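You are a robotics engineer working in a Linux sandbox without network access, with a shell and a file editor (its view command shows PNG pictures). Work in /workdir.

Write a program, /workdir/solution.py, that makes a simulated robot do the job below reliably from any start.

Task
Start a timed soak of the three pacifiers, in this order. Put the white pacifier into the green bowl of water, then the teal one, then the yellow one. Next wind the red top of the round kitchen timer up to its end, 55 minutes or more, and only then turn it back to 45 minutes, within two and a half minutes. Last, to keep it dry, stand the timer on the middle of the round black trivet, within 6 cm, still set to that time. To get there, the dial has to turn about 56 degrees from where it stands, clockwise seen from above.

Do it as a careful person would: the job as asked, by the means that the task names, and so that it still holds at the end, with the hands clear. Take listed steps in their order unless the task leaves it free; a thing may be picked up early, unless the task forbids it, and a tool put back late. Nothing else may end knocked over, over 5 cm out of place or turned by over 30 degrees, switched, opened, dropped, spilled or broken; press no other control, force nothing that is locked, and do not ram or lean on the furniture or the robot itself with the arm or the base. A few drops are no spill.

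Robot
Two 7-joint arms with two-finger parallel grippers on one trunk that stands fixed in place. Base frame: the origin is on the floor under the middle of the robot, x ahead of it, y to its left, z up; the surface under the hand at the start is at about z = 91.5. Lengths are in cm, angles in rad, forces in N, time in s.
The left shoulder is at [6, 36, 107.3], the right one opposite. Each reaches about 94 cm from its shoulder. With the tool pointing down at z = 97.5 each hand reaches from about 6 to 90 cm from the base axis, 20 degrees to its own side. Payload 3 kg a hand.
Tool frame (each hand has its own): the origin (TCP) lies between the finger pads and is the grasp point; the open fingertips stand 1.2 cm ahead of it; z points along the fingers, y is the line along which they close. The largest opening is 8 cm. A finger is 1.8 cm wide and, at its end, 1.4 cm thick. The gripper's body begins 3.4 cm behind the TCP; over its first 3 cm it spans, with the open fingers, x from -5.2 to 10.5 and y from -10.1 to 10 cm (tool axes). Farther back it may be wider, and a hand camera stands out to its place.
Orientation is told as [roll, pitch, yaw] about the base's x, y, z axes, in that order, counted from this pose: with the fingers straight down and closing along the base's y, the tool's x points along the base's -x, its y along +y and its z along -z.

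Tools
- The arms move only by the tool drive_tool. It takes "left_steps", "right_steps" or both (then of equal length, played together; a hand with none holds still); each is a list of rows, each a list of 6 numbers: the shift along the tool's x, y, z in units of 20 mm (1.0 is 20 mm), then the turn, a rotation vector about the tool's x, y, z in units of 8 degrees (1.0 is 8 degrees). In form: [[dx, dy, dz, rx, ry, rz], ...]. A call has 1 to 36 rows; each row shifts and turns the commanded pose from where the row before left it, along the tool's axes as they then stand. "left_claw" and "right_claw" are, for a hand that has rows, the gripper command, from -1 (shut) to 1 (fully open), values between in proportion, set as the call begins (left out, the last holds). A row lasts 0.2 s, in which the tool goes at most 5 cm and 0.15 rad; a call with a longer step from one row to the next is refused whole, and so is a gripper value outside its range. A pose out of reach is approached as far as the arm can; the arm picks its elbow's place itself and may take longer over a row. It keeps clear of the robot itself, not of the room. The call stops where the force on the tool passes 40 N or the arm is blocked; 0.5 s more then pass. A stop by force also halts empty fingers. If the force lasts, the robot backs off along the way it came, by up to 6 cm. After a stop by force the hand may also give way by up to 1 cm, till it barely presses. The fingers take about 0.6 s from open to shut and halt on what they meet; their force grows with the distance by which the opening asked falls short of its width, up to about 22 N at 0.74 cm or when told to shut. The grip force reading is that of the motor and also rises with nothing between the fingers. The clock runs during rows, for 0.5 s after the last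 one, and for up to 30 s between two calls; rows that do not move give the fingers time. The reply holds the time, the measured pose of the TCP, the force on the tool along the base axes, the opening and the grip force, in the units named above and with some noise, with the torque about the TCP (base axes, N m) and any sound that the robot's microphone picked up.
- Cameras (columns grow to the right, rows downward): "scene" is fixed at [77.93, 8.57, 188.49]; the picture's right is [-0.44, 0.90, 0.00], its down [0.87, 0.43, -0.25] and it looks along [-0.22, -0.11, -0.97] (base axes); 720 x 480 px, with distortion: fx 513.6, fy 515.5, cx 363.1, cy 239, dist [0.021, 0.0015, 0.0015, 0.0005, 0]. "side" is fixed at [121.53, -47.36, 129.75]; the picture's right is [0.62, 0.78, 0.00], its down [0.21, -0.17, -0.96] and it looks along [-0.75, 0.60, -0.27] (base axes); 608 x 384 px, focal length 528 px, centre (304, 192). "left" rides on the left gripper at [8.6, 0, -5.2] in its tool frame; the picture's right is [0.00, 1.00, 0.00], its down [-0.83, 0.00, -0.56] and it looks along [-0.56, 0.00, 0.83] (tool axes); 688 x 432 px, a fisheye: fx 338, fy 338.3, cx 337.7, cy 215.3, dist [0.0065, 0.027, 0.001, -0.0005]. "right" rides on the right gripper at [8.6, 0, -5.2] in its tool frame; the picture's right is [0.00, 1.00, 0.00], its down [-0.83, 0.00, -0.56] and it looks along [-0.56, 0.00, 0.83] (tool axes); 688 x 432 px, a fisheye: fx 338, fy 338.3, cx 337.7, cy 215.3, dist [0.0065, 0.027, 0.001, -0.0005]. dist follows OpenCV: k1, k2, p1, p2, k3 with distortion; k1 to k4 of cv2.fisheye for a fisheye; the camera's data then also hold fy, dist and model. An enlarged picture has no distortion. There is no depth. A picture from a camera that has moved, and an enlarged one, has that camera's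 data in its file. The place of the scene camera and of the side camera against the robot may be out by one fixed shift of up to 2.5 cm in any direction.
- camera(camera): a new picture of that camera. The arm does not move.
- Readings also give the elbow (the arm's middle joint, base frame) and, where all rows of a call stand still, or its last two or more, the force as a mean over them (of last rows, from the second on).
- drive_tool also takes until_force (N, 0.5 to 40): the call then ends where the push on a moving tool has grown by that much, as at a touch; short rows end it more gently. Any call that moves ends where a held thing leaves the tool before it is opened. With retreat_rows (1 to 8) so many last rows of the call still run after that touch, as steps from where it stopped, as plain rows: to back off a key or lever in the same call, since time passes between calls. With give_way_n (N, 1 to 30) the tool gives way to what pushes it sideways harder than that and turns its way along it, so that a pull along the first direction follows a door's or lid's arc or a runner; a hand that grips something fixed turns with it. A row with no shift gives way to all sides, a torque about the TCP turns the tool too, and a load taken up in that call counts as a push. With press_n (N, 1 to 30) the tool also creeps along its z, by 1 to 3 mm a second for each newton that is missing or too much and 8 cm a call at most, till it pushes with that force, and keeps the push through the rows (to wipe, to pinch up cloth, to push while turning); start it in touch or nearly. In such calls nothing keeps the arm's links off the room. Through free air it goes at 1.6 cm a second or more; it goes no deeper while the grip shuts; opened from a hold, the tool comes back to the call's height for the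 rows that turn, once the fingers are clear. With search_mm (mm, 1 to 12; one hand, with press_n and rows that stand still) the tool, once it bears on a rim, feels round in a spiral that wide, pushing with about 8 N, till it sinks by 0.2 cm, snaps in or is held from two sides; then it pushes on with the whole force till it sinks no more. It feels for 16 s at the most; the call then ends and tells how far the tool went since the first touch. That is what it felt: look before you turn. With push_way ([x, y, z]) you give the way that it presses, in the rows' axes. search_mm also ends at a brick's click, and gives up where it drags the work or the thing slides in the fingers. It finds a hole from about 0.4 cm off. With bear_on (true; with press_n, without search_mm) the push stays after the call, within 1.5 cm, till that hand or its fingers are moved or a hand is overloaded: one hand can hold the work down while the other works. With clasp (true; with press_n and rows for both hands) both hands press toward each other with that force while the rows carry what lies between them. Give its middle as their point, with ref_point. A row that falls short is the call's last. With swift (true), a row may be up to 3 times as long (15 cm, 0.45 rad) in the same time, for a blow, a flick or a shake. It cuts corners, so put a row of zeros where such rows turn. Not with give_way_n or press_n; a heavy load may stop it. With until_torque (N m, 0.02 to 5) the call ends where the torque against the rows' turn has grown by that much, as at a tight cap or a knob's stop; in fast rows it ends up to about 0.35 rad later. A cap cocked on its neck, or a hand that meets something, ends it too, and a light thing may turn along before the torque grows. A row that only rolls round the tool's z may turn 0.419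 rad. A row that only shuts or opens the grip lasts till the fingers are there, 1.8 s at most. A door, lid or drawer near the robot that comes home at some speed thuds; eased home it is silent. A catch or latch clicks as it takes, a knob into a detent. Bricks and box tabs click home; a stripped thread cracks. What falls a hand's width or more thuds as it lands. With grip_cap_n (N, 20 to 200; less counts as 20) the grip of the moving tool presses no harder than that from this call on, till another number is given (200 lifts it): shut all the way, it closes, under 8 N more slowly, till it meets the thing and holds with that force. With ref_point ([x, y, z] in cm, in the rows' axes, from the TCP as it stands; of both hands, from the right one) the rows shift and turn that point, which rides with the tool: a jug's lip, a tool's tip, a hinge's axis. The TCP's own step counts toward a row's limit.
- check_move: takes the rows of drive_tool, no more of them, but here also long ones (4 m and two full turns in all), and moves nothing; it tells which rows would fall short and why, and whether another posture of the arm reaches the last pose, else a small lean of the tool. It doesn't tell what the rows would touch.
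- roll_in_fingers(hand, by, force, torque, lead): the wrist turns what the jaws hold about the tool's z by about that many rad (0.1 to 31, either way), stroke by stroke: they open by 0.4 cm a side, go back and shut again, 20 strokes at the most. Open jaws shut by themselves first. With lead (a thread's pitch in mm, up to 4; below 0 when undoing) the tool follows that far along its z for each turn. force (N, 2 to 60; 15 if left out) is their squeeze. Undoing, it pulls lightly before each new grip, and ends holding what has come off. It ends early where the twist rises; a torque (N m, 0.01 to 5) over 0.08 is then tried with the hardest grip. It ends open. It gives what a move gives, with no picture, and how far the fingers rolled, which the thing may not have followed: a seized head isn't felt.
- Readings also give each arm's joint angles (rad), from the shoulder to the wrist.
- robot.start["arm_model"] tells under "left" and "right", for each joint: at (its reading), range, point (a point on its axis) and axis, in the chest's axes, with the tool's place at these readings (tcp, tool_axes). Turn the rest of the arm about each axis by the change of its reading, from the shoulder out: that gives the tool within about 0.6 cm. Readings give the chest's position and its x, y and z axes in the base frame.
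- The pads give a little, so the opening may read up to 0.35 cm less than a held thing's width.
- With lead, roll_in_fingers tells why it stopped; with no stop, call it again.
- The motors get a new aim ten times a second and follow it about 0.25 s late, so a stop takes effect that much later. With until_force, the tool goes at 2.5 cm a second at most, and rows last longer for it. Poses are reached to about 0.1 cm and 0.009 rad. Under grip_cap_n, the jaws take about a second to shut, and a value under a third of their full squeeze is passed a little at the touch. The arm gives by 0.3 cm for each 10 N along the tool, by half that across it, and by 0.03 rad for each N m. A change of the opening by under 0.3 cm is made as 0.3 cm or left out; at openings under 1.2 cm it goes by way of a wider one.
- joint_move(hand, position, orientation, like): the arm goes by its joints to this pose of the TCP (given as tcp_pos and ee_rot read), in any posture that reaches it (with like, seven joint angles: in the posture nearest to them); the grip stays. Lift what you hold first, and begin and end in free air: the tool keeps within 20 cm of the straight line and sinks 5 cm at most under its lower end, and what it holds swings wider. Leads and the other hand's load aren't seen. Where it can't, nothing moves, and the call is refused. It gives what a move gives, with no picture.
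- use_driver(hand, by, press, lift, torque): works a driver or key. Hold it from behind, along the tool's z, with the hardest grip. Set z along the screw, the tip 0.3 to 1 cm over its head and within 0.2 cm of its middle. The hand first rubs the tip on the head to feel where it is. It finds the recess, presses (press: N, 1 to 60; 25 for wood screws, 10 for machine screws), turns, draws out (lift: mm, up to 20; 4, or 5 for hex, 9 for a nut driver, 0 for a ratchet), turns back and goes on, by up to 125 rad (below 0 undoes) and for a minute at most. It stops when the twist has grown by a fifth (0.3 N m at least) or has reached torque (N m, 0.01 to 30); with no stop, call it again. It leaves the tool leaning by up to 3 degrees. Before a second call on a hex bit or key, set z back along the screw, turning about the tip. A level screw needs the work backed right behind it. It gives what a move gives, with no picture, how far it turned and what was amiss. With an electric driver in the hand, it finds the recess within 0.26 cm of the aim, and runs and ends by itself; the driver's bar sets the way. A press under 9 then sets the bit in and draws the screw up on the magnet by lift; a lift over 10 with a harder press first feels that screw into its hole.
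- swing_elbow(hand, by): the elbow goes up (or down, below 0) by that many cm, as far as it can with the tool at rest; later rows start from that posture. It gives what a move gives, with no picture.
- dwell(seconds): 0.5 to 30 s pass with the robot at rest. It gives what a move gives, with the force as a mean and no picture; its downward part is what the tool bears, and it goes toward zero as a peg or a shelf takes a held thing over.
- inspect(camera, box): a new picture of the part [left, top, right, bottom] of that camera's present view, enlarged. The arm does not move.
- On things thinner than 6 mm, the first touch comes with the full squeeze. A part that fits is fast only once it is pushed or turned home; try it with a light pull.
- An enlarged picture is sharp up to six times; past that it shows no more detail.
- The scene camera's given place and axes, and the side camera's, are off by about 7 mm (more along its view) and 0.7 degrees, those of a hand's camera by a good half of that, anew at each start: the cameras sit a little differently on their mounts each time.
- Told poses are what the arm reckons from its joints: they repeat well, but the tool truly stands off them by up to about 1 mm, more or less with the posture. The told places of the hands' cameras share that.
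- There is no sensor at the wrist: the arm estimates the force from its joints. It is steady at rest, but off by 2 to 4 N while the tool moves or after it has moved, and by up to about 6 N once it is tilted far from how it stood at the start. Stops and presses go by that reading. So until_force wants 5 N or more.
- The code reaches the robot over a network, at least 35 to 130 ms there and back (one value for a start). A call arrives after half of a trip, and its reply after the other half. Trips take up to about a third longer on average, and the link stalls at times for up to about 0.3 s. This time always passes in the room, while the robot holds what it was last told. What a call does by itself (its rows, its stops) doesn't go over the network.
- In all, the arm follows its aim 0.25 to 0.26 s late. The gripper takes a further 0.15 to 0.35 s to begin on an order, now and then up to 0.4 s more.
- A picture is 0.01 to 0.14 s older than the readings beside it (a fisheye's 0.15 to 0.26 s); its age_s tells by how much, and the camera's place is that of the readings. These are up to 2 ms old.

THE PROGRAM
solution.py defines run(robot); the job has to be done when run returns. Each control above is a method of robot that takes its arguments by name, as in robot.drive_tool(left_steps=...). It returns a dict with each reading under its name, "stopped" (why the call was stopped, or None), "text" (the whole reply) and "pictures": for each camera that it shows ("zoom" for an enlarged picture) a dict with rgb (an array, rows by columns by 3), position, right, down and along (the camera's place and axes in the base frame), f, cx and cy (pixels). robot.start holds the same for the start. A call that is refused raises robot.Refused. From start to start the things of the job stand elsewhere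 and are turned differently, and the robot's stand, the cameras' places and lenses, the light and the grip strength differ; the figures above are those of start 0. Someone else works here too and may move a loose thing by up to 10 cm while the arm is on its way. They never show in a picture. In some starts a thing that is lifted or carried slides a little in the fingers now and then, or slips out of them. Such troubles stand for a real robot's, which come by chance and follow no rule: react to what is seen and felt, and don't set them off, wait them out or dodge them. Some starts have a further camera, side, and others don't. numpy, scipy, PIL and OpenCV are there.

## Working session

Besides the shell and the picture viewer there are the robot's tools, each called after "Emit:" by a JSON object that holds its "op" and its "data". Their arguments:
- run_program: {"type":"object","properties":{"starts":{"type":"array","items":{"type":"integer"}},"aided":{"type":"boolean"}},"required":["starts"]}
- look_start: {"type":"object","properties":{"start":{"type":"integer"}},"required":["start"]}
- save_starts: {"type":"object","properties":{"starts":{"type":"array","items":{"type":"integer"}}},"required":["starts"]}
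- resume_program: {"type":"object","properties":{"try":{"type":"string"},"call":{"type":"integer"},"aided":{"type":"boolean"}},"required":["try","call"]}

Start 0 reads:
time: 0.0
left_tcp_pos: [48.73, 18.13, 126.61]
left_ee_rot: [0.0, 0.0, 0.0]
left_force: [0.0, 0.0, 0.0]
left_moment: [0.0, 0.0, 0.0]
left_gripper_width: 8.02
left_gripper_force: 0.0
left_joint angles: [0.197, -0.293, 0.166, 1.881, 0.047, 1.55, 0.354]
left_elbow: [4.4, 34.9, 139.93]
right_tcp_pos: [59.88, -24.99, 127.93]
right_ee_rot: [0.0, 0.0, 0.0]
right_force: [0.0, 0.0, 0.0]
right_moment: [0.0, 0.0, 0.0]
right_gripper_width: 8.02
right_gripper_force: 0.1
right_joint angles: [0.108, -0.003, 0.094, 1.538, 0.0, 1.607, 0.202]
right_elbow: [14.01, -34.42, 138.9]
chest position: [-0.0, -0.01, 107.29]
chest axes: [[1.0, 0.0, 0.0], [0.0, 1.0, 0.0], [0.0, 0.0, 1.0]]
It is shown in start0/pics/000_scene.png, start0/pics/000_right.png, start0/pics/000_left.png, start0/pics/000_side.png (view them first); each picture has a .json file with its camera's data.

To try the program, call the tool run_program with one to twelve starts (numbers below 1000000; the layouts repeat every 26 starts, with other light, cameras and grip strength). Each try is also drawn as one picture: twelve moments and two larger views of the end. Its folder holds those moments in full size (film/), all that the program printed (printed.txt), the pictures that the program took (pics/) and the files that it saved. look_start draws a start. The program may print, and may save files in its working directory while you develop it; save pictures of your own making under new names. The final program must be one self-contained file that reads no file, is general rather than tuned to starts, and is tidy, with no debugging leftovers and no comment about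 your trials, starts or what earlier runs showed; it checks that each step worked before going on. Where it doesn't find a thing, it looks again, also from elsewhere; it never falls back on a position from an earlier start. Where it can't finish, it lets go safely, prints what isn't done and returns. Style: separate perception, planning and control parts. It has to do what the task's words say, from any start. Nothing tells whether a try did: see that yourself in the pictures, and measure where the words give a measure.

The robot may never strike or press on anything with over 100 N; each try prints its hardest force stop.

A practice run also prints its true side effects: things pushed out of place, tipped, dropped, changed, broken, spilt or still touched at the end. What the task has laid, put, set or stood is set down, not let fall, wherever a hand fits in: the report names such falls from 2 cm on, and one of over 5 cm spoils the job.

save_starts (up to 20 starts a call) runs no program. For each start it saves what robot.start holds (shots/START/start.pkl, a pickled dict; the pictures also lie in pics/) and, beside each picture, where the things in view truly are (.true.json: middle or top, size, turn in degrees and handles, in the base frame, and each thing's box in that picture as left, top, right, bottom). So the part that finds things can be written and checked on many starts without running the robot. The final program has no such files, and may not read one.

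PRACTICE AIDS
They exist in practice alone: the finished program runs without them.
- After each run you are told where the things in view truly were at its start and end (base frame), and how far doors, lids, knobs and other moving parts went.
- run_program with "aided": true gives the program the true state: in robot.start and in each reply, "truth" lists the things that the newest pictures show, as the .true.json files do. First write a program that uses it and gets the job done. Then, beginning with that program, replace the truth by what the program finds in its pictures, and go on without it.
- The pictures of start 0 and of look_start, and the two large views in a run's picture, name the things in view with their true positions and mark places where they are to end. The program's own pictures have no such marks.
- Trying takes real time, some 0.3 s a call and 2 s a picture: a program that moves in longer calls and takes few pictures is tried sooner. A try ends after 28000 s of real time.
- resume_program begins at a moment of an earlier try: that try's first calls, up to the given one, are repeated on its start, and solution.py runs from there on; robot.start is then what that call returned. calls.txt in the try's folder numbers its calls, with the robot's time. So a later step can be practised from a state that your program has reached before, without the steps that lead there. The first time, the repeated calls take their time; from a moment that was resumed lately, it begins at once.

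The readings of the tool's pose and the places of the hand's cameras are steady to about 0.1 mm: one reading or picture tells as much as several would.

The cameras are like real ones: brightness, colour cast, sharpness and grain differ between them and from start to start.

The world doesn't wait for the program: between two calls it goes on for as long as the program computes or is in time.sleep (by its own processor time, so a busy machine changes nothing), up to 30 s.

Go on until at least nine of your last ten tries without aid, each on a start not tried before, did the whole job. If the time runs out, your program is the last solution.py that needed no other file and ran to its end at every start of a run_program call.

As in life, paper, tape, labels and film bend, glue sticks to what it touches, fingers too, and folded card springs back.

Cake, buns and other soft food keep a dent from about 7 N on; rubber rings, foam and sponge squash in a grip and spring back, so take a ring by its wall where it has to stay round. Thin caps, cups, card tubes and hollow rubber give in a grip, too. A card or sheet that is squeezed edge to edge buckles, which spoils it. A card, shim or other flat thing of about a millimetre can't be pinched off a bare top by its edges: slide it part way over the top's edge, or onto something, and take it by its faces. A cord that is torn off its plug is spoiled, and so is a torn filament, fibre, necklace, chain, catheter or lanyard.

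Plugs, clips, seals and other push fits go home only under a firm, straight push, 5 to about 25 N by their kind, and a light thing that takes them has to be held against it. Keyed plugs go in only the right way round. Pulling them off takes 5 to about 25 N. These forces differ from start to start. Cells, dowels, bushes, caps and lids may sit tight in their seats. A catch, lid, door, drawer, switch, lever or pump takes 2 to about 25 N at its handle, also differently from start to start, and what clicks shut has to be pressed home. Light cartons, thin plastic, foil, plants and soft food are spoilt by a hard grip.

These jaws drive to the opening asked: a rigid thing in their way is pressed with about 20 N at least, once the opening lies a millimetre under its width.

```bash
cd /workdir; ls -laR . | head -50; for f in start0/pics/*.json; do echo $f; cat $f; echo; done; nproc; python3 -V; pip list 2>/dev/null
```

```text
.:
total 16
drwxr-xr-x  4 agent agent 4096 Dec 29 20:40 .
drwxr-xr-x 22 root  root  4096 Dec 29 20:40 ..
drwxr-xr-x  2 agent agent 4096 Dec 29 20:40 pics
drwxr-xr-x  3 agent agent 4096 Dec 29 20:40 start0

./pics:
total 8
drwxr-xr-x 2 agent agent 4096 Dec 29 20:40 .
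drwxr-xr-x 4 agent agent 4096 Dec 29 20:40 ..

./start0:
total 12
drwxr-xr-x 3 agent agent 4096 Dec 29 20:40 .
drwxr-xr-x 4 agent agent 4096 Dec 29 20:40 ..
drwxr-xr-x 2 agent agent 4096 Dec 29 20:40 pics

./start0/pics:
total 1760
drwxr-xr-x 2 agent agent   4096 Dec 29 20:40 .
drwxr-xr-x 3 agent agent   4096 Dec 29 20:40 ..
-rw-r--r-- 1 agent agent    267 Jan  1  1970 000_left.json
-rw-r--r-- 1 agent agent 394320 Jan  1  1970 000_left.png
-rw-r--r-- 1 agent agent    269 Jan  1  1970 000_right.json
-rw-r--r-- 1 agent agent 433159 Jan  1  1970 000_right.png
-rw-r--r-- 1 agent agent    270 Jan  1  1970 000_scene.json
-rw-r--r-- 1 agent agent 551598 Jan  1  1970 000_scene.png
-rw-r--r-- 1 agent agent    197 Jan  1  1970 000_side.json
-rw-r--r-- 1 agent agent 390718 Jan  1  1970 000_side.png
start0/pics/000_left.json
{"position": [40.03, 18.07, 131.8], "right": [-0.0015, 1.0, -0.0003], "down": [0.8279, 0.0013, 0.5609], "along": [0.5609, 0.0006, -0.8279], "f": 338.0, "cx": 337.7, "cy": 215.3, "fy": 338.3, "dist": [0.0065, 0.027, 0.001, -0.0005], "model": "fisheye", "age_s": 0.249}
start0/pics/000_right.json
{"position": [51.28, -24.91, 133.12], "right": [-0.0009, 1.0, -0.0002], "down": [0.8274, 0.0008, 0.5617], "along": [0.5616, 0.0003, -0.8274], "f": 338.0, "cx": 337.7, "cy": 215.3, "fy": 338.3, "dist": [0.0065, 0.027, 0.001, -0.0005], "model": "fisheye", "age_s": 0.215}
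start0/pics/000_scene.json
{"position": [77.93, 8.57, 188.49], "right": [-0.4412, 0.8974, 0.0], "down": [0.8694, 0.4274, -0.248], "along": [-0.2226, -0.1094, -0.9688], "f": 513.6, "cx": 363.1, "cy": 239.0, "fy": 515.5, "dist": [0.021, 0.0015, 0.0015, 0.0005, 0], "model": "radial", "age_s": 0.114}
start0/pics/000_side.json
{"position": [121.53, -47.36, 129.75], "right": [0.6206, 0.7841, 0.0], "down": [0.2131, -0.1686, -0.9624], "along": [-0.7546, 0.5973, -0.2717], "f": 527.5, "cx": 304.0, "cy": 192.0, "age_s": 0.102}
2
Python 3.13.15
```

View /workdir/start0/pics/000_scene.png

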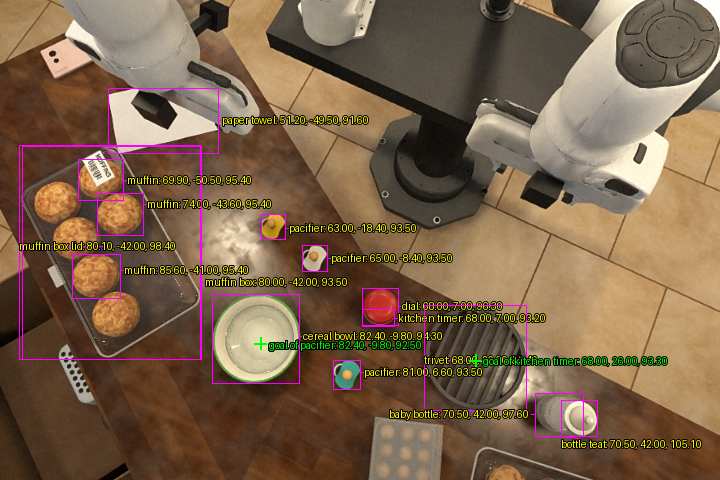

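View /workdir/start0/pics/000_right.png

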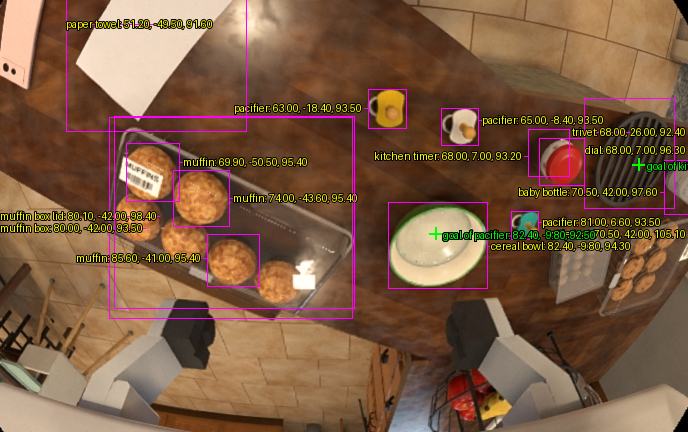

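View /workdir/start0/pics/000_left.png

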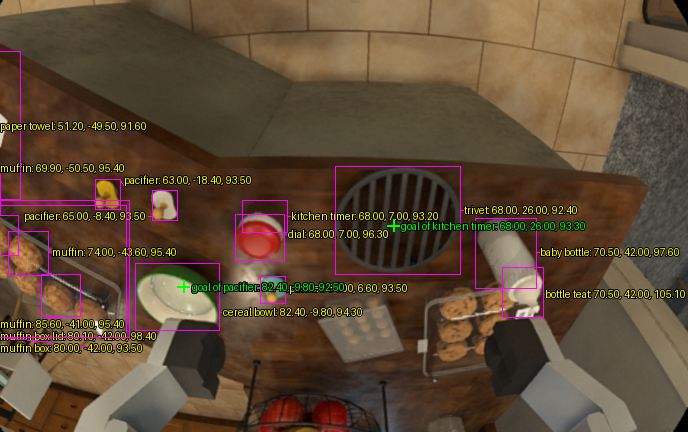

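View /workdir/start0/pics/000_side.png

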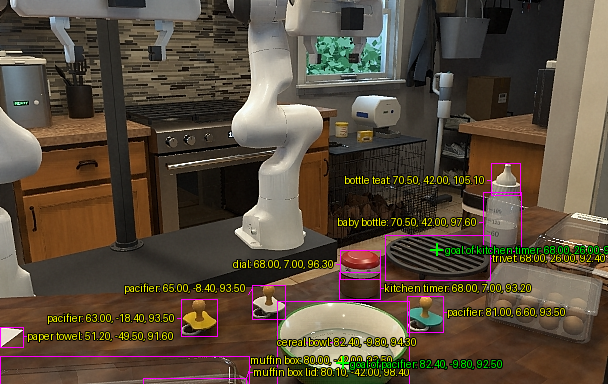

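Emit:
{"op": "save_starts", "data": {"starts": [0,1,2,3,4,5,6,7,8,9,10,11,12,13,14,15,16,17,18,19]}}

```text
shots/0: start.pkl, pics/000_scene.true.json, pics/000_right.true.json, pics/000_left.true.json, pics/000_side.true.json
shots/1: start.pkl, pics/000_scene.true.json, pics/000_right.true.json, pics/000_left.true.json, pics/000_side.true.json
shots/2: start.pkl, pics/000_scene.true.json, pics/000_right.true.json, pics/000_left.true.json, pics/000_side.true.json
shots/3: start.pkl, pics/000_scene.true.json, pics/000_right.true.json, pics/000_left.true.json, pics/000_side.true.json
shots/4: start.pkl, pics/000_scene.true.json, pics/000_right.true.json, pics/000_left.true.json, pics/000_side.true.json
shots/5: start.pkl, pics/000_scene.true.json, pics/000_right.true.json, pics/000_left.true.json, pics/000_side.true.json
shots/6: start.pkl, pics/000_scene.true.json, pics/000_right.true.json, pics/000_left.true.json, pics/000_side.true.json
shots/7: start.pkl, pics/000_scene.true.json, pics/000_right.true.json, pics/000_left.true.json, pics/000_side.true.json
shots/8: start.pkl, pics/000_scene.true.json, pics/000_right.true.json, pics/000_left.true.json, pics/000_side.true.json
shots/9: start.pkl, pics/000_scene.true.json, pics/000_right.true.json, pics/000_left.true.json, pics/000_side.true.json
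shots/10: start.pkl, pics/000_scene.true.json, pics/000_right.true.json, pics/000_left.true.json, pics/000_side.true.json
shots/11: start.pkl, pics/000_scene.true.json, pics/000_right.true.json, pics/000_left.true.json, pics/000_side.true.json
shots/12: start.pkl, pics/000_scene.true.json, pics/000_right.true.json, pics/000_left.true.json, pics/000_side.true.json
shots/13: start.pkl, pics/000_scene.true.json, pics/000_right.true.json, pics/000_left.true.json, pics/000_side.true.json
shots/14: start.pkl, pics/000_scene.true.json, pics/000_right.true.json, pics/000_left.true.json, pics/000_side.true.json
shots/15: start.pkl, pics/000_scene.true.json, pics/000_right.true.json, pics/000_left.true.json, pics/000_side.true.json
shots/16: start.pkl, pics/000_scene.true.json, pics/000_right.true.json, pics/000_left.true.json, pics/000_side.true.json
shots/17: start.pkl, pics/000_scene.true.json, pics/000_right.true.json, pics/000_left.true.json, pics/000_side.true.json
shots/18: start.pkl, pics/000_scene.true.json, pics/000_right.true.json, pics/000_left.true.json, pics/000_side.true.json
shots/19: start.pkl, pics/000_scene.true.json, pics/000_right.true.json, pics/000_left.true.json, pics/000_side.true.json
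```

```bash
cd /workdir; ls shots/0 shots/0/pics; cat shots/0/pics/000_scene.true.json; echo; python3 -c "
import pickle
d=pickle.load(open('shots/0/start.pkl','rb'))
for k,v in d.items():
    if k=='pictures':
        for c,p in v.items(): print(c,{a:(b.shape if a=='rgb' else b) for a,b in p.items()})
    else: print(k,repr(v))
"; python3 -c "import cv2,scipy,numpy,PIL;print(cv2.__version__,scipy.__version__,numpy.__version__,PIL.__version__)"; python3 -c "import matplotlib"; python3 -c "import sklearn"; python3 -c "import torch"; free -g
```

```text
shots/0:
pics
start.pkl

shots/0/pics:
000_left.json
000_left.png
000_left.true.json
000_right.json
000_right.png
000_right.true.json
000_scene.json
000_scene.png
000_scene.true.json
000_side.json
000_side.png
000_side.true.json
{"time_s": 0.0, "things": [{"name": "pacifier", "centre": [65.0, -8.4, 93.5], "size": [4.8, 4.4, 4.1], "yaw": 0.0, "tilt": 0, "foot_top_z": [91.5, 95.6], "box": [302, 245, 327, 271]}, {"name": "cereal bowl", "centre": [82.4, -9.8, 94.3], "size": [15.0, 14.6, 5.6], "yaw": -125.0, "tilt": 0, "foot_top_z": [91.5, 97.1], "box": [212, 294, 299, 383]}, {"name": "pacifier", "centre": [81.0, 6.6, 93.5], "size": [4.8, 4.4, 4.1], "yaw": 0.0, "tilt": 0, "foot_top_z": [91.5, 95.6], "box": [333, 360, 360, 389]}, {"name": "pacifier", "centre": [63.0, -18.4, 93.5], "size": [4.8, 4.4, 4.1], "yaw": 0.0, "tilt": 0, "foot_top_z": [91.5, 95.6], "box": [261, 214, 285, 239]}, {"name": "dial", "centre": [68.0, 7.0, 96.3], "moves": "turns", "axis": [0.0, 0.0, -1.0], "pivot": [68.0, 7.0, 95.4], "now": 289.3, "shut_open": [0.0, 355.0], "box": [362, 288, 398, 325]}, {"name": "kitchen timer", "centre": [68.0, 7.0, 93.2], "size": [6.2, 6.2, 3.4], "yaw": 0.0, "tilt": 0, "foot_top_z": [91.5, 94.9], "box": [362, 309, 394, 326]},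 {"name": "trivet", "top": [68.0, 26.0, 93.3], "size": [12.2, 12.2], "yaw": 0.0}, {"name": "bottle teat", "centre": [70.5, 42.0, 105.1], "size": [4.9, 4.9, 5.4], "yaw": 0.0, "tilt": 0, "foot_top_z": [102.4, 107.8], "box": [561, 400, 597, 436]}, {"name": "muffin box lid", "centre": [80.1, -42.0, 98.4], "handles": [[89.0, -47.4, 95.8]], "moves": "turns", "axis": [-0.52, -0.86, 0.0], "pivot": [71.7, -37.0, 95.6], "now": -0.0, "shut_open": [0.0, 150.0], "box": [19, 145, 200, 359]}, {"name": "trivet", "centre": [68.0, 26.0, 92.4], "size": [18.0, 18.0, 1.8], "yaw": 0.0, "tilt": 0, "foot_top_z": [91.5, 93.3], "box": [424, 305, 526, 410]}, {"name": "muffin", "centre": [74.0, -43.6, 95.4], "corners": [[73.2, -39.8, 95.4], [70.3, -44.4, 95.4], [74.9, -47.3, 95.4], [77.8, -42.7, 95.4]], "top_z": 98.5, "box": [97, 193, 143, 235]}, {"name": "muffin", "centre": [69.9, -50.5, 95.4], "corners": [[70.7, -46.8, 95.4], [66.1, -49.6, 95.4], [69.0, -54.2, 95.4], [73.6, -51.4, 95.4]], "top_z": 98.5, "box": [78, 159, 123, 200]}, {"name": "baby bottle", "centre": [70.5, 42.0, 97.6], "size": [6.0, 5.8, 12.2], "yaw": 0.0, "tilt": 0, "foot_top_z": [91.5, 103.7], "box": [535, 393, 583, 436]}, {"name": "muffin box", "centre": [80.0, -42.0, 93.5], "size": [35.0, 18.5, 4.0], "yaw": 59.0, "tilt": 0, "foot_top_z": [91.5, 95.5], "box": [22, 146, 201, 359]}, {"name": "muffin", "centre": [85.6, -41.0, 95.4], "corners": [[83.0, -38.2, 95.4], [82.8, -43.7, 95.4], [88.2, -43.8, 95.4], [88.4, -38.4, 95.4]], "top_z": 98.5, "box": [72, 254, 120, 298]}, {"name": "paper towel", "centre": [51.2, -49.5, 91.6], "corners": [[49.0, -37.0, 91.5], [39.0, -46.0, 91.5], [53.4, -62.0, 91.5], [63.4, -53.0, 91.7]], "top_z": 91.7, "own_corners": [[39.0, -46.0, 91.5], [53.4, -62.0, 91.5], [63.4, -53.0, 91.7], [49.0, -37.0, 91.5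]], "lies_open": 1.0, "box": [108, 88, 218, 153]}]}
stopped None
text 'time: 0.0\nleft_tcp_pos: [48.73, 18.13, 126.61]\nleft_ee_rot: [0.0, 0.0, 0.0]\nleft_force: [0.0, 0.0, 0.0]\nleft_moment: [0.0, 0.0, 0.0]\nleft_gripper_width: 8.02\nleft_gripper_force: 0.0\nleft_joint angles: [0.197, -0.293, 0.166, 1.881, 0.047, 1.55, 0.354]\nleft_elbow: [4.4, 34.9, 139.93]\nright_tcp_pos: [59.88, -24.99, 127.93]\nright_ee_rot: [0.0, 0.0, 0.0]\nright_force: [0.0, 0.0, 0.0]\nright_moment: [0.0, 0.0, 0.0]\nright_gripper_width: 8.02\nright_gripper_force: 0.1\nright_joint angles: [0.108, -0.003, 0.094, 1.538, 0.0, 1.607, 0.202]\nright_elbow: [14.01, -34.42, 138.9]\nchest position: [-0.0, -0.01, 107.29]\nchest axes: [[1.0, 0.0, 0.0], [0.0, 1.0, 0.0], [0.0, 0.0, 1.0]]'
time 0.0
left_tcp_pos [48.73, 18.13, 126.61]
left_ee_rot [0.0, 0.0, 0.0]
left_force [0.0, 0.0, 0.0]
left_moment [0.0, 0.0, 0.0]
left_gripper_width 8.02
left_gripper_force 0.0
left_joint angles [0.197, -0.293, 0.166, 1.881, 0.047, 1.55, 0.354]
left_elbow [4.4, 34.9, 139.93]
right_tcp_pos [59.88, -24.99, 127.93]
right_ee_rot [0.0, 0.0, 0.0]
right_force [0.0, 0.0, 0.0]
right_moment [0.0, 0.0, 0.0]
right_gripper_width 8.02
right_gripper_force 0.1
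right_joint angles [0.108, -0.003, 0.094, 1.538, 0.0, 1.607, 0.202]
right_elbow [14.01, -34.42, 138.9]
chest position [-0.0, -0.01, 107.29]
chest axes [[1.0, 0.0, 0.0], [0.0, 1.0, 0.0], [0.0, 0.0, 1.0]]
scene {'position': array([ 77.93,   8.57, 188.49]), 'right': array([-0.4412,  0.8974,  0.    ]), 'down': array([ 0.8694,  0.4274, -0.248 ]), 'along': array([-0.2226, -0.1094, -0.9688]), 'f': 513.6, 'cx': 363.1, 'cy': 239.0, 'fy': 515.5, 'dist': array([0.021 , 0.0015, 0.0015, 0.0005, 0.    ]), 'model': 'radial', 'age_s': 0.114, 'rgb': (480, 720, 3)}
right {'position': array([ 51.28, -24.91, 133.12]), 'right': array([-9.e-04,  1.e+00, -2.e-04]), 'down': array([8.274e-01, 8.000e-04, 5.617e-01]), 'along': array([ 5.616e-01,  3.000e-04, -8.274e-01]), 'f': 338.0, 'cx': 337.7, 'cy': 215.3, 'fy': 338.3, 'dist': array([ 0.0065,  0.027 ,  0.001 , -0.0005]), 'model': 'fisheye', 'age_s': 0.215, 'rgb': (432, 688, 3)}
left {'position': array([ 40.03,  18.07, 131.8 ]), 'right': array([-1.5e-03,  1.0e+00, -3.0e-04]), 'down': array([0.8279, 0.0013, 0.5609]), 'along': array([ 5.609e-01,  6.000e-04, -8.279e-01]), 'f': 338.0, 'cx': 337.7, 'cy': 215.3, 'fy': 338.3, 'dist': array([ 0.0065,  0.027 ,  0.001 , -0.0005]), 'model': 'fisheye', 'age_s': 0.249, 'rgb': (432, 688, 3)}
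side {'position': array([121.53, -47.36, 129.75]), 'right': array([0.6206, 0.7841, 0.    ]), 'down': array([ 0.2131, -0.1686, -0.9624]), 'along': array([-0.7546,  0.5973, -0.2717]), 'f': 527.5, 'cx': 304.0, 'cy': 192.0, 'age_s': 0.102, 'rgb': (384, 608, 3)}
arm_model {'left': {'at': [0.19687, -0.29252, 0.16528, 1.88129, 0.04765, 1.54933, 0.35448], 'range': [[-2.86234, 2.86234], [-1.72788, 1.72788], [-2.86234, 2.86234], [0.10472, 3.03687], [-2.86234, 2.86234], [-0.57596, 3.12414], [-3.64774, 2.07694]], 'point': [[6.0, 36.0, 0.0], [6.0, 36.0, 0.0], [-2.94, 37.78, 30.26], [4.44, 34.93, 32.6], [40.48, 21.18, 40.01], [40.48, 21.18, 40.01], [48.73, 18.13, 29.31]], 'axis': [[0.0, 0.0, -1.0], [0.1956, 0.9807, 0.0], [0.2828, -0.0564, -0.9575], [0.3474, 0.9365, 0.0474], [-0.9377, 0.3467, 0.0218], [0.3468, 0.9379, -0.0001], [0.0003, 0.0, 1.0]], 'slides': [False, False, False, False, False, False, False], 'tcp': [48.73, 18.13, 19.31], 'tool_axes': [[-1.0, -0.0004, 0.0003], [-0.0004, 1.0, 0.0], [-0.0003, 0.0, -1.0]]}, 'right': {'at': [0.10769, -0.00419, 0.09372, 1.53729, 0.00052, 1.6078, 0.20176], 'range': [[-2.86234, 2.86234], [-1.72788, 1.72788], [-2.86234, 2.86234], [0.10472, 3.03687], [-2.86234, 2.86234], [-0.57596, 3.12414], [-3.64774, 2.07694]], 'point': [[6.0, -36.0, 0.0], [6.0, -36.0, 0.0], [5.87, -36.01, 31.6], [13.95, -34.36, 31.63], [51.24, -26.74, 41.33], [51.24, -26.74, 41.33], [59.87, -24.98, 30.63]], 'axis': [[0.0, 0.0, 1.0], [-0.1075, 0.9942, 0.0], [-0.0041, -0.0004, 1.0], [-0.2001, 0.9798, -0.0004], [0.9791, 0.2, 0.0377], [-0.2001, 0.9798, 0.0001], [0.0006, 0.0002, -1.0]], 'slides': [False, False, False, False, False, False, False], 'tcp': [59.88, -24.98, 20.63], 'tool_axes': [[-1.0, 0.0002, -0.0006], [0.0002, 1.0, 0.0002], [0.0006, 0.0002, -1.0]]}}
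4.12.0 1.16.1 2.3.5 12.3.0
               total        used        free      shared  buff/cache   available
Mem:               3           0           3           0           0           3
Swap:              0           0           0Traceback (most recent call last):
  File "<string>", line 1, in <module>
    import matplotlib
ModuleNotFoundError: No module named 'matplotlib'
Traceback (most recent call last):
  File "<string>", line 1, in <module>
    import sklearn
ModuleNotFoundError: No module named 'sklearn'
Traceback (most recent call last):
  File "<string>", line 1, in <module>
    import torch
ModuleNotFoundError: No module named 'torch'
```

```bash
cd /workdir; mkdir -p dev; cat > dev/mont.py <<'E'
import sys,cv2,numpy as np
def montage(files,out,cols=3,scale=1.0,labels=None):
    ims=[]
    for i,f in enumerate(files):
        im=cv2.imread(f) if isinstance(f,str) else f
        if im is None: continue
        im=cv2.resize(im,None,fx=scale,fy=scale,interpolation=cv2.INTER_AREA if scale<1 else cv2.INTER_CUBIC)
        lab=labels[i] if labels else (f if isinstance(f,str) else str(i))
        cv2.putText(im,lab[-40:],(3,14),0,0.45,(0,255,255),1)
        ims.append(im)
    h=max(i.shape[0] for i in ims);w=max(i.shape[1] for i in ims)
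    rows=(len(ims)+cols-1)//cols
    M=np.zeros((rows*h,cols*w,3),np.uint8)
    for k,im in enumerate(ims):
        M[k//cols*h:k//cols*h+im.shape[0],k%cols*w:k%cols*w+im.shape[1]]=im
    cv2.imwrite(out,M)
if __name__=='__main__':
    montage(sys.argv[4:],sys.argv[1],int(sys.argv[2]),float(sys.argv[3]))
E
python3 dev/mont.py dev/m1.png 3 0.9 shots/{0..8}/pics/000_scene.png
python3 dev/mont.py dev/m2.png 3 0.9 shots/{9..19}/pics/000_scene.png
cat > dev/summ.py <<'E'
import json,pickle,glob,sys
for s in sorted(int(x.split('/')[1]) for x in glob.glob('shots/*')):
    d=pickle.load(open(f'shots/{s}/start.pkl','rb'))
    th={}
    for f in glob.glob(f'shots/{s}/pics/*.true.json'):
        for t in json.load(open(f))['things']:
            th[(t['name'],tuple(t.get('centre',t.get('top'))))]=t
    print(s,list(d['pictures']),d['left_tcp_pos'],d['right_tcp_pos'],d['left_ee_rot'],d['chest position'],d['pictures']['scene']['position'])
    for k,t in sorted(th.items()):
        if t['name'] in('pacifier','cereal bowl','dial','kitchen timer','trivet','baby bottle') and 'centre' in t: print('    ',k,t.get('size'),t.get('yaw'),t.get('now'),t.get('foot_top_z'))
    print('    other',sorted({k[0] for k in th}-{'pacifier','cereal bowl','dial','kitchen timer','trivet','baby bottle'}))
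E
python3 dev/summ.py
```

```text
0 ['scene', 'right', 'left', 'side'] [48.73, 18.13, 126.61] [59.88, -24.99, 127.93] [0.0, 0.0, 0.0] [-0.0, -0.01, 107.29] [ 77.93   8.57 188.49]
     ('baby bottle', (70.5, 42.0, 97.6)) [6.0, 5.8, 12.2] 0.0 None [91.5, 103.7]
     ('cereal bowl', (82.4, -9.8, 94.3)) [15.0, 14.6, 5.6] -125.0 None [91.5, 97.1]
     ('dial', (68.0, 7.0, 96.3)) None None 289.3 None
     ('kitchen timer', (68.0, 7.0, 93.2)) [6.2, 6.2, 3.4] 0.0 None [91.5, 94.9]
     ('pacifier', (63.0, -18.4, 93.5)) [4.8, 4.4, 4.1] 0.0 None [91.5, 95.6]
     ('pacifier', (65.0, -8.4, 93.5)) [4.8, 4.4, 4.1] 0.0 None [91.5, 95.6]
     ('pacifier', (81.0, 6.6, 93.5)) [4.8, 4.4, 4.1] 0.0 None [91.5, 95.6]
     ('trivet', (68.0, 26.0, 92.4)) [18.0, 18.0, 1.8] 0.0 None [91.5, 93.3]
    other ['bottle teat', 'muffin', 'muffin box', 'muffin box lid', 'paper towel']
1 ['scene', 'right', 'left', 'side'] [45.93, 15.58, 127.39] [53.77, -30.77, 128.95] [0.0, -0.002, 0.0] [0.01, 0.01, 107.31] [ 84.71  15.54 186.68]
     ('cereal bowl', (92.9, -21.6, 94.3)) [15.0, 14.6, 5.6] 99.0 None [91.5, 97.1]
     ('dial', (73.0, -3.0, 96.3)) None None 289.3 None
     ('kitchen timer', (73.0, -3.0, 93.2)) [6.2, 6.2, 3.4] 0.0 None [91.5, 94.9]
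     ('pacifier', (68.0, -28.4, 93.5)) [4.8, 4.4, 4.1] 0.0 None [91.5, 95.6]
     ('pacifier', (70.0, -18.4, 93.5)) [4.8, 4.4, 4.1] 0.0 None [91.5, 95.6]
     ('pacifier', (86.0, -3.4, 93.5)) [4.8, 4.4, 4.1] 0.0 None [91.5, 95.6]
     ('trivet', (73.0, 16.0, 92.4)) [18.0, 18.0, 1.8] 0.0 None [91.5, 93.3]
    other ['bottle teat']
2 ['scene', 'right', 'left', 'side'] [47.54, 9.56, 128.96] [48.06, -25.08, 123.59] [0.0, 0.0, -0.002] [-0.01, 0.01, 107.32] [ 64.54 -12.58 189.29]
     ('baby bottle', (65.5, 32.0, 97.6)) [6.0, 5.8, 12.2] 0.0 None [91.5, 103.7]
     ('cereal bowl', (82.2, -15.1, 94.3)) [15.0, 14.6, 5.6] 3.0 None [91.5, 97.1]
     ('dial', (63.0, -3.0, 96.3)) None None 289.3 None
     ('kitchen timer', (63.0, -3.0, 93.2)) [6.2, 6.2, 3.4] 0.0 None [91.5, 94.9]
     ('pacifier', (58.0, -28.4, 93.5)) [4.8, 4.4, 4.1] 0.0 None [91.5, 95.6]
     ('pacifier', (60.0, -18.4, 93.5)) [4.8, 4.4, 4.1] 0.0 None [91.5, 95.6]
     ('pacifier', (76.0, -3.4, 93.5)) [4.8, 4.4, 4.1] 0.0 None [91.5, 95.6]
     ('trivet', (63.0, 16.0, 92.4)) [18.0, 18.0, 1.8] 0.0 None [91.5, 93.3]
    other ['bottle teat']
3 ['scene', 'right', 'left', 'side'] [57.0, 20.18, 120.97] [56.16, -21.64, 124.86] [0.0, 0.0, 0.0] [-0.02, -0.0, 107.29] [ 68.11  26.82 187.96]
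     ('baby bottle', (70.5, 42.0, 97.6)) [6.0, 5.8, 12.2] 0.0 None [91.5, 103.7]
     ('cereal bowl', (83.1, -8.0, 94.3)) [15.0, 14.6, 5.6] 148.0 None [91.5, 97.1]
     ('dial', (68.0, 7.0, 96.3)) None None 289.3 None
     ('kitchen timer', (68.0, 7.0, 93.2)) [6.2, 6.2, 3.4] 0.0 None [91.5, 94.9]
     ('pacifier', (63.0, -18.4, 93.5)) [4.8, 4.4, 4.1] 0.0 None [91.5, 95.6]
     ('pacifier', (65.0, -8.4, 93.5)) [4.8, 4.4, 4.1] 0.0 None [91.5, 95.6]
     ('pacifier', (81.0, 6.6, 93.5)) [4.8, 4.4, 4.1] 0.0 None [91.5, 95.6]
     ('trivet', (68.0, 26.0, 92.4)) [18.0, 18.0, 1.8] 0.0 None [91.5, 93.3]
    other ['bottle teat', 'muffin', 'muffin box lid', 'nut tub lid', 'walnut']
4 ['scene', 'right', 'left', 'side'] [66.13, 16.95, 121.17] [53.13, -21.63, 123.28] [-0.002, 0.0, 0.0] [-0.01, -0.0, 107.3] [ 52.5   -8.39 191.14]
     ('baby bottle', (65.5, 37.0, 97.6)) [6.0, 5.8, 12.2] 0.0 None [91.5, 103.7]
     ('cereal bowl', (85.9, -13.6, 94.3)) [15.0, 14.6, 5.6] -7.0 None [91.5, 97.1]
     ('dial', (63.0, 2.0, 96.3)) None None 289.2 None
     ('kitchen timer', (63.0, 2.0, 93.2)) [6.2, 6.2, 3.4] 0.0 None [91.5, 94.9]
     ('pacifier', (58.0, -23.4, 93.5)) [4.8, 4.4, 4.1] 0.0 None [91.5, 95.6]
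     ('pacifier', (60.0, -13.4, 93.5)) [4.8, 4.4, 4.1] 0.0 None [91.5, 95.6]
     ('pacifier', (76.0, 1.6, 93.5)) [4.8, 4.4, 4.1] 0.0 None [91.5, 95.6]
     ('trivet', (63.0, 21.0, 92.4)) [18.0, 18.0, 1.8] 0.0 None [91.5, 93.3]
    other ['bottle teat', 'nut tub lid', 'walnut']
5 ['scene', 'right', 'left', 'side'] [46.17, 14.86, 126.93] [57.32, -32.98, 126.03] [0.0, 0.0, 0.0] [-0.0, 0.0, 107.31] [ 87.87  -6.55 184.43]
     ('cereal bowl', (84.9, -14.4, 94.3)) [15.0, 14.6, 5.6] -156.0 None [91.5, 97.1]
     ('dial', (68.0, 2.0, 96.3)) None None 289.3 None
     ('kitchen timer', (68.0, 2.0, 93.2)) [6.2, 6.2, 3.4] 0.0 None [91.5, 94.9]
     ('pacifier', (63.0, -23.4, 93.5)) [4.8, 4.4, 4.1] 0.0 None [91.5, 95.6]
     ('pacifier', (65.0, -13.4, 93.5)) [4.8, 4.4, 4.1] 0.0 None [91.5, 95.6]
     ('pacifier', (81.0, 1.6, 93.5)) [4.8, 4.4, 4.1] 0.0 None [91.5, 95.6]
     ('trivet', (67.3, 16.0, 92.4)) [18.0, 18.0, 1.8] -176.0 None [91.5, 93.3]
    other ['bottle teat', 'muffin', 'muffin box', 'muffin box lid', 'paper towel']
6 ['scene', 'right', 'left', 'side'] [53.85, 21.83, 123.67] [53.76, -31.32, 128.88] [0.0, 0.0, 0.0] [0.02, 0.01, 107.32] [ 68.99  21.96 185.3 ]
     ('baby bottle', (65.5, 37.0, 97.6)) [6.0, 5.8, 12.2] 0.0 None [91.5, 103.7]
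     ('cereal bowl', (72.4, -16.7, 94.3)) [15.0, 14.6, 5.6] 85.0 None [91.5, 97.1]
     ('dial', (63.0, 2.0, 96.3)) None None 289.3 None
     ('kitchen timer', (63.0, 2.0, 93.2)) [6.2, 6.2, 3.4] 0.0 None [91.5, 94.9]
     ('pacifier', (58.0, -23.4, 93.5)) [4.8, 4.4, 4.1] 0.0 None [91.5, 95.6]
     ('pacifier', (60.0, -13.4, 93.5)) [4.8, 4.4, 4.1] 0.0 None [91.5, 95.6]
     ('pacifier', (76.0, 1.6, 93.5)) [4.8, 4.4, 4.1] 0.0 None [91.5, 95.6]
     ('trivet', (63.0, 21.0, 92.4)) [18.0, 18.0, 1.8] 0.0 None [91.5, 93.3]
    other ['bottle teat', 'cookie', 'muffin', 'muffin box lid', 'nut tub lid', 'walnut']
7 ['scene', 'right', 'left', 'side'] [64.36, 14.72, 119.83] [58.02, -33.17, 119.13] [0.002, 0.0, 0.0] [0.01, 0.0, 107.31] [ 66.39   0.45 188.42]
     ('baby bottle', (70.5, 32.0, 97.6)) [6.0, 5.8, 12.2] 0.0 None [91.5, 103.7]
     ('cereal bowl', (77.9, -20.7, 94.3)) [15.0, 14.6, 5.6] -95.0 None [91.5, 97.1]
     ('dial', (68.0, -3.0, 96.3)) None None 289.3 None
     ('kitchen timer', (68.0, -3.0, 93.2)) [6.2, 6.2, 3.4] 0.0 None [91.5, 94.9]
     ('pacifier', (63.0, -28.4, 93.5)) [4.8, 4.4, 4.1] 0.0 None [91.5, 95.6]
     ('pacifier', (65.0, -18.4, 93.5)) [4.8, 4.4, 4.1] 0.0 None [91.5, 95.6]
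     ('pacifier', (81.0, -3.4, 93.5)) [4.8, 4.4, 4.1] 0.0 None [91.5, 95.6]
     ('trivet', (68.0, 16.0, 92.4)) [18.0, 18.0, 1.8] 0.0 None [91.5, 93.3]
    other ['bottle teat', 'muffin', 'nut tub lid', 'walnut']
8 ['scene', 'right', 'left', 'side'] [52.11, 14.72, 122.79] [46.15, -27.61, 120.24] [0.0, 0.0, 0.0] [0.0, -0.0, 107.29] [ 80.57  -1.84 189.85]
     ('baby bottle', (70.5, 37.0, 97.6)) [6.0, 5.8, 12.2] 0.0 None [91.5, 103.7]
     ('cereal bowl', (87.3, -12.1, 94.3)) [15.0, 14.6, 5.6] 19.0 None [91.5, 97.1]
     ('dial', (68.0, 2.0, 96.3)) None None 289.3 None
     ('kitchen timer', (68.0, 2.0, 93.2)) [6.2, 6.2, 3.4] 0.0 None [91.5, 94.9]
     ('pacifier', (63.0, -23.4, 93.5)) [4.8, 4.4, 4.1] 0.0 None [91.5, 95.6]
     ('pacifier', (65.0, -13.4, 93.5)) [4.8, 4.4, 4.1] 0.0 None [91.5, 95.6]
     ('pacifier', (81.0, 1.6, 93.5)) [4.8, 4.4, 4.1] 0.0 None [91.5, 95.6]
     ('trivet', (68.0, 21.0, 92.4)) [18.0, 18.0, 1.8] 0.0 None [91.5, 93.3]
    other ['bottle teat', 'muffin', 'muffin box lid', 'paper towel', 'walnut']
9 ['scene', 'right', 'left', 'side'] [55.5, 19.39, 121.5] [48.04, -27.43, 127.4] [0.0, 0.0, -0.002] [0.01, 0.0, 107.31] [ 51.71 -20.77 186.47]
     ('baby bottle', (70.5, 37.0, 97.6)) [6.0, 5.8, 12.2] 0.0 None [91.5, 103.7]
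     ('cereal bowl', (86.4, -14.4, 94.3)) [15.0, 14.6, 5.6] 26.0 None [91.5, 97.1]
     ('dial', (68.0, 2.0, 96.3)) None None 289.3 None
     ('kitchen timer', (68.0, 2.0, 93.2)) [6.2, 6.2, 3.4] 0.0 None [91.5, 94.9]
     ('pacifier', (63.0, -23.4, 93.5)) [4.8, 4.4, 4.1] 0.0 None [91.5, 95.6]
     ('pacifier', (65.0, -13.4, 93.5)) [4.8, 4.4, 4.1] 0.0 None [91.5, 95.6]
     ('pacifier', (81.0, 1.6, 93.5)) [4.8, 4.4, 4.1] 0.0 None [91.5, 95.6]
     ('trivet', (68.0, 21.0, 92.4)) [18.0, 18.0, 1.8] 0.0 None [91.5, 93.3]
    other ['bottle teat', 'cookie', 'nut tub lid', 'walnut']
10 ['scene', 'right', 'left', 'side'] [63.12, 24.62, 121.4] [54.33, -22.6, 126.4] [0.002, 0.001, 0.0] [-0.01, 0.01, 107.31] [ 74.22 -19.44 187.81]
     ('baby bottle', (70.5, 37.0, 97.6)) [6.0, 5.8, 12.2] 0.0 None [91.5, 103.7]
     ('cereal bowl', (86.3, -14.6, 94.3)) [15.0, 14.6, 5.6] 102.0 None [91.5, 97.1]
     ('dial', (68.0, 2.0, 96.3)) None None 289.3 None
     ('kitchen timer', (68.0, 2.0, 93.2)) [6.2, 6.2, 3.4] 0.0 None [91.5, 94.9]
     ('pacifier', (63.0, -23.4, 93.5)) [4.8, 4.4, 4.1] 0.0 None [91.5, 95.6]
     ('pacifier', (65.0, -13.4, 93.5)) [4.8, 4.4, 4.1] 0.0 None [91.5, 95.6]
     ('pacifier', (81.0, 1.6, 93.5)) [4.8, 4.4, 4.1] 0.0 None [91.5, 95.6]
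     ('trivet', (68.0, 21.0, 92.4)) [18.0, 18.0, 1.8] 0.0 None [91.5, 93.3]
    other ['bottle teat', 'cookie', 'nut tub lid', 'walnut']
11 ['scene', 'right', 'left', 'side'] [50.17, 18.39, 123.34] [57.75, -22.67, 123.44] [0.0, -0.001, 0.0] [-0.0, 0.0, 107.29] [ 72.5  -16.01 190.21]
     ('baby bottle', (65.5, 42.0, 97.6)) [6.0, 5.8, 12.2] 0.0 None [91.5, 103.7]
     ('cereal bowl', (86.6, -8.3, 94.3)) [15.0, 14.6, 5.6] -79.0 None [91.5, 97.1]
     ('dial', (63.0, 7.0, 96.3)) None None 289.3 None
     ('kitchen timer', (63.0, 7.0, 93.2)) [6.2, 6.2, 3.4] 0.0 None [91.5, 94.9]
     ('pacifier', (58.0, -18.4, 93.5)) [4.8, 4.4, 4.1] 0.0 None [91.5, 95.6]
     ('pacifier', (60.0, -8.4, 93.5)) [4.8, 4.4, 4.1] 0.0 None [91.5, 95.6]
     ('pacifier', (76.0, 6.6, 93.5)) [4.8, 4.4, 4.1] 0.0 None [91.5, 95.6]
     ('trivet', (63.0, 26.0, 92.4)) [18.0, 18.0, 1.8] 0.0 None [91.5, 93.3]
    other ['bottle teat', 'muffin', 'muffin box', 'muffin box lid']
12 ['scene', 'right', 'left', 'side'] [51.51, 17.77, 122.41] [58.6, -37.03, 121.86] [0.0, 0.0, 0.0] [-0.01, 0.01, 107.31] [ 75.74  -9.84 189.77]
     ('baby bottle', (75.5, 32.0, 97.6)) [6.0, 5.8, 12.2] 0.0 None [91.5, 103.7]
     ('cereal bowl', (83.0, -20.6, 94.3)) [15.0, 14.6, 5.6] -95.0 None [91.5, 97.1]
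     ('dial', (73.0, -3.0, 96.3)) None None 289.3 None
     ('kitchen timer', (73.0, -3.0, 93.2)) [6.2, 6.2, 3.4] 0.0 None [91.5, 94.9]
     ('pacifier', (68.0, -28.4, 93.5)) [4.8, 4.4, 4.1] 0.0 None [91.5, 95.6]
     ('pacifier', (70.0, -18.4, 93.5)) [4.8, 4.4, 4.1] 0.0 None [91.5, 95.6]
     ('pacifier', (86.0, -3.4, 93.5)) [4.8, 4.4, 4.1] 0.0 None [91.5, 95.6]
     ('trivet', (73.0, 16.0, 92.4)) [18.0, 18.0, 1.8] 0.0 None [91.5, 93.3]
    other ['bottle teat', 'muffin', 'muffin box', 'muffin box lid', 'paper towel']
13 ['scene', 'right', 'left', 'side'] [52.64, 23.69, 118.31] [48.7, -21.93, 121.93] [0.002, 0.002, -0.002] [0.0, -0.01, 107.29] [ 60.12  -6.29 187.83]
     ('baby bottle', (70.5, 37.0, 97.6)) [6.0, 5.8, 12.2] 0.0 None [91.5, 103.7]
     ('cereal bowl', (76.4, -13.1, 94.3)) [15.0, 14.6, 5.6] 92.0 None [91.5, 97.1]
     ('dial', (68.0, 2.0, 96.3)) None None 289.3 None
     ('kitchen timer', (68.0, 2.0, 93.2)) [6.2, 6.2, 3.4] 0.0 None [91.5, 94.9]
     ('pacifier', (63.0, -23.4, 93.5)) [4.8, 4.4, 4.1] 0.0 None [91.5, 95.6]
     ('pacifier', (65.0, -13.4, 93.5)) [4.8, 4.4, 4.1] 0.0 None [91.5, 95.6]
     ('pacifier', (81.0, 1.6, 93.5)) [4.8, 4.4, 4.1] 0.0 None [91.5, 95.6]
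     ('trivet', (68.0, 21.0, 92.4)) [18.0, 18.0, 1.8] 0.0 None [91.5, 93.3]
    other ['bottle teat', 'cookie', 'walnut']
14 ['scene', 'right', 'left', 'side'] [53.97, 18.4, 129.17] [50.39, -28.28, 119.06] [0.0, 0.002, 0.0] [0.0, -0.02, 107.31] [ 67.8  -24.34 187.33]
     ('baby bottle', (65.5, 37.0, 97.6)) [6.0, 5.8, 12.2] 0.0 None [91.5, 103.7]
     ('cereal bowl', (83.4, -16.1, 94.3)) [15.0, 14.6, 5.6] -67.0 None [91.5, 97.1]
     ('dial', (63.0, 2.0, 96.3)) None None 289.3 None
     ('kitchen timer', (63.0, 2.0, 93.2)) [6.2, 6.2, 3.4] 0.0 None [91.5, 94.9]
     ('pacifier', (58.0, -23.4, 93.5)) [4.8, 4.4, 4.1] 0.0 None [91.5, 95.6]
     ('pacifier', (60.0, -13.4, 93.5)) [4.8, 4.4, 4.1] 0.0 None [91.5, 95.6]
     ('pacifier', (76.0, 1.6, 93.5)) [4.8, 4.4, 4.1] 0.0 None [91.5, 95.6]
     ('trivet', (63.0, 21.0, 92.4)) [18.0, 18.0, 1.8] 0.0 None [91.5, 93.3]
    other ['bottle teat', 'muffin', 'muffin box', 'muffin box lid', 'paper towel']
15 ['scene', 'right', 'left', 'side'] [53.05, 23.98, 121.99] [59.22, -29.08, 124.53] [0.0, -0.002, 0.002] [0.01, 0.0, 107.27] [ 35.59  -6.26 224.19]
     ('baby bottle', (65.5, 42.0, 97.6)) [6.0, 5.8, 12.2] 0.0 None [91.5, 103.7]
     ('cereal bowl', (71.9, -7.4, 94.3)) [15.0, 14.6, 5.6] 178.0 None [91.5, 97.1]
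     ('dial', (63.0, 7.0, 96.3)) None None 289.3 None
     ('kitchen timer', (63.0, 7.0, 93.2)) [6.2, 6.2, 3.4] 0.0 None [91.5, 94.9]
     ('pacifier', (58.0, -18.4, 93.5)) [4.8, 4.4, 4.1] 0.0 None [91.5, 95.6]
     ('pacifier', (60.0, -8.4, 93.5)) [4.8, 4.4, 4.1] 0.0 None [91.5, 95.6]
     ('pacifier', (76.0, 6.6, 93.5)) [4.8, 4.4, 4.1] 0.0 None [91.5, 95.6]
     ('trivet', (63.0, 26.0, 92.4)) [18.0, 18.0, 1.8] 0.0 None [91.5, 93.3]
    other ['bottle teat', 'muffin', 'muffin box', 'muffin box lid']
16 ['scene', 'right', 'left', 'side'] [54.93, 28.27, 125.41] [64.57, -24.47, 123.37] [-0.002, 0.002, 0.0] [0.0, -0.01, 107.3] [ 98.03   1.1  186.68]
     ('baby bottle', (70.5, 42.0, 97.6)) [6.0, 5.8, 12.2] 0.0 None [91.5, 103.7]
     ('cereal bowl', (90.0, -8.8, 94.3)) [15.0, 14.6, 5.6] 106.0 None [91.5, 97.1]
     ('dial', (68.0, 7.0, 96.3)) None None 289.3 None
     ('kitchen timer', (68.0, 7.0, 93.2)) [6.2, 6.2, 3.4] 0.0 None [91.5, 94.9]
     ('pacifier', (63.0, -18.4, 93.5)) [4.8, 4.4, 4.1] 0.0 None [91.5, 95.6]
     ('pacifier', (65.0, -8.4, 93.5)) [4.8, 4.4, 4.1] 0.0 None [91.5, 95.6]
     ('pacifier', (81.0, 6.6, 93.5)) [4.8, 4.4, 4.1] 0.0 None [91.5, 95.6]
     ('trivet', (68.0, 26.0, 92.4)) [18.0, 18.0, 1.8] 0.0 None [91.5, 93.3]
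    other ['bottle teat', 'muffin', 'muffin box', 'muffin box lid']
17 ['scene', 'right', 'left', 'side'] [49.92, 15.98, 121.86] [55.6, -34.16, 120.13] [0.0, 0.0, 0.0] [0.0, 0.01, 107.29] [ 83.9   -3.7  187.09]
     ('baby bottle', (75.5, 32.0, 97.6)) [6.0, 5.8, 12.2] 0.0 None [91.5, 103.7]
     ('cereal bowl', (84.8, -21.6, 94.3)) [15.0, 14.6, 5.6] -107.0 None [91.5, 97.1]
     ('dial', (73.0, -3.0, 96.3)) None None 289.3 None
     ('kitchen timer', (73.0, -3.0, 93.2)) [6.2, 6.2, 3.4] 0.0 None [91.5, 94.9]
     ('pacifier', (68.0, -28.4, 93.5)) [4.8, 4.4, 4.1] 0.0 None [91.5, 95.6]
     ('pacifier', (70.0, -18.4, 93.5)) [4.8, 4.4, 4.1] 0.0 None [91.5, 95.6]
     ('pacifier', (86.0, -3.4, 93.5)) [4.8, 4.4, 4.1] 0.0 None [91.5, 95.6]
     ('trivet', (73.0, 16.0, 92.4)) [18.0, 18.0, 1.8] 0.0 None [91.5, 93.3]
    other ['bottle teat', 'muffin', 'muffin box', 'muffin box lid', 'paper towel']
18 ['scene', 'right', 'left', 'side'] [56.27, 21.88, 120.68] [61.54, -23.97, 126.85] [0.0, -0.002, 0.0] [-0.01, -0.02, 107.29] [ 55.49   8.74 189.16]
     ('baby bottle', (70.5, 37.0, 97.6)) [6.0, 5.8, 12.2] 0.0 None [91.5, 103.7]
     ('cereal bowl', (84.4, -15.1, 94.3)) [15.0, 14.6, 5.6] 107.0 None [91.5, 97.1]
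     ('dial', (68.0, 2.0, 96.3)) None None 289.3 None
     ('kitchen timer', (68.0, 2.0, 93.2)) [6.2, 6.2, 3.4] 0.0 None [91.5, 94.9]
     ('pacifier', (63.0, -23.4, 93.5)) [4.8, 4.4, 4.1] 0.0 None [91.5, 95.6]
     ('pacifier', (65.0, -13.4, 93.5)) [4.8, 4.4, 4.1] 0.0 None [91.5, 95.6]
     ('pacifier', (81.0, 1.6, 93.5)) [4.8, 4.4, 4.1] 0.0 None [91.5, 95.6]
     ('trivet', (68.0, 21.0, 92.4)) [18.0, 18.0, 1.8] 0.0 None [91.5, 93.3]
    other ['bottle teat', 'cookie', 'muffin box lid', 'nut tub lid', 'walnut']
19 ['scene', 'right', 'left', 'side'] [60.67, 27.61, 121.76] [61.14, -27.02, 123.76] [0.0, 0.0, 0.0] [0.01, -0.01, 107.31] [ 66.62   6.15 190.47]
     ('baby bottle', (65.5, 42.0, 97.6)) [6.0, 5.8, 12.2] 0.0 None [91.5, 103.7]
     ('cereal bowl', (83.2, -6.4, 94.3)) [15.0, 14.6, 5.6] 173.0 None [91.5, 97.1]
     ('dial', (63.0, 7.0, 96.3)) None None 289.3 None
     ('kitchen timer', (63.0, 7.0, 93.2)) [6.2, 6.2, 3.4] 0.0 None [91.5, 94.9]
     ('pacifier', (58.0, -18.4, 93.5)) [4.8, 4.4, 4.1] 0.0 None [91.5, 95.6]
     ('pacifier', (60.0, -8.4, 93.5)) [4.8, 4.4, 4.1] 0.0 None [91.5, 95.6]
     ('pacifier', (76.0, 6.6, 93.5)) [4.8, 4.4, 4.1] 0.0 None [91.5, 95.6]
     ('trivet', (63.0, 26.0, 92.4)) [18.0, 18.0, 1.8] 0.0 None [91.5, 93.3]
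    other ['bottle teat', 'cookie', 'muffin', 'muffin box lid', 'nut tub lid', 'walnut']
```

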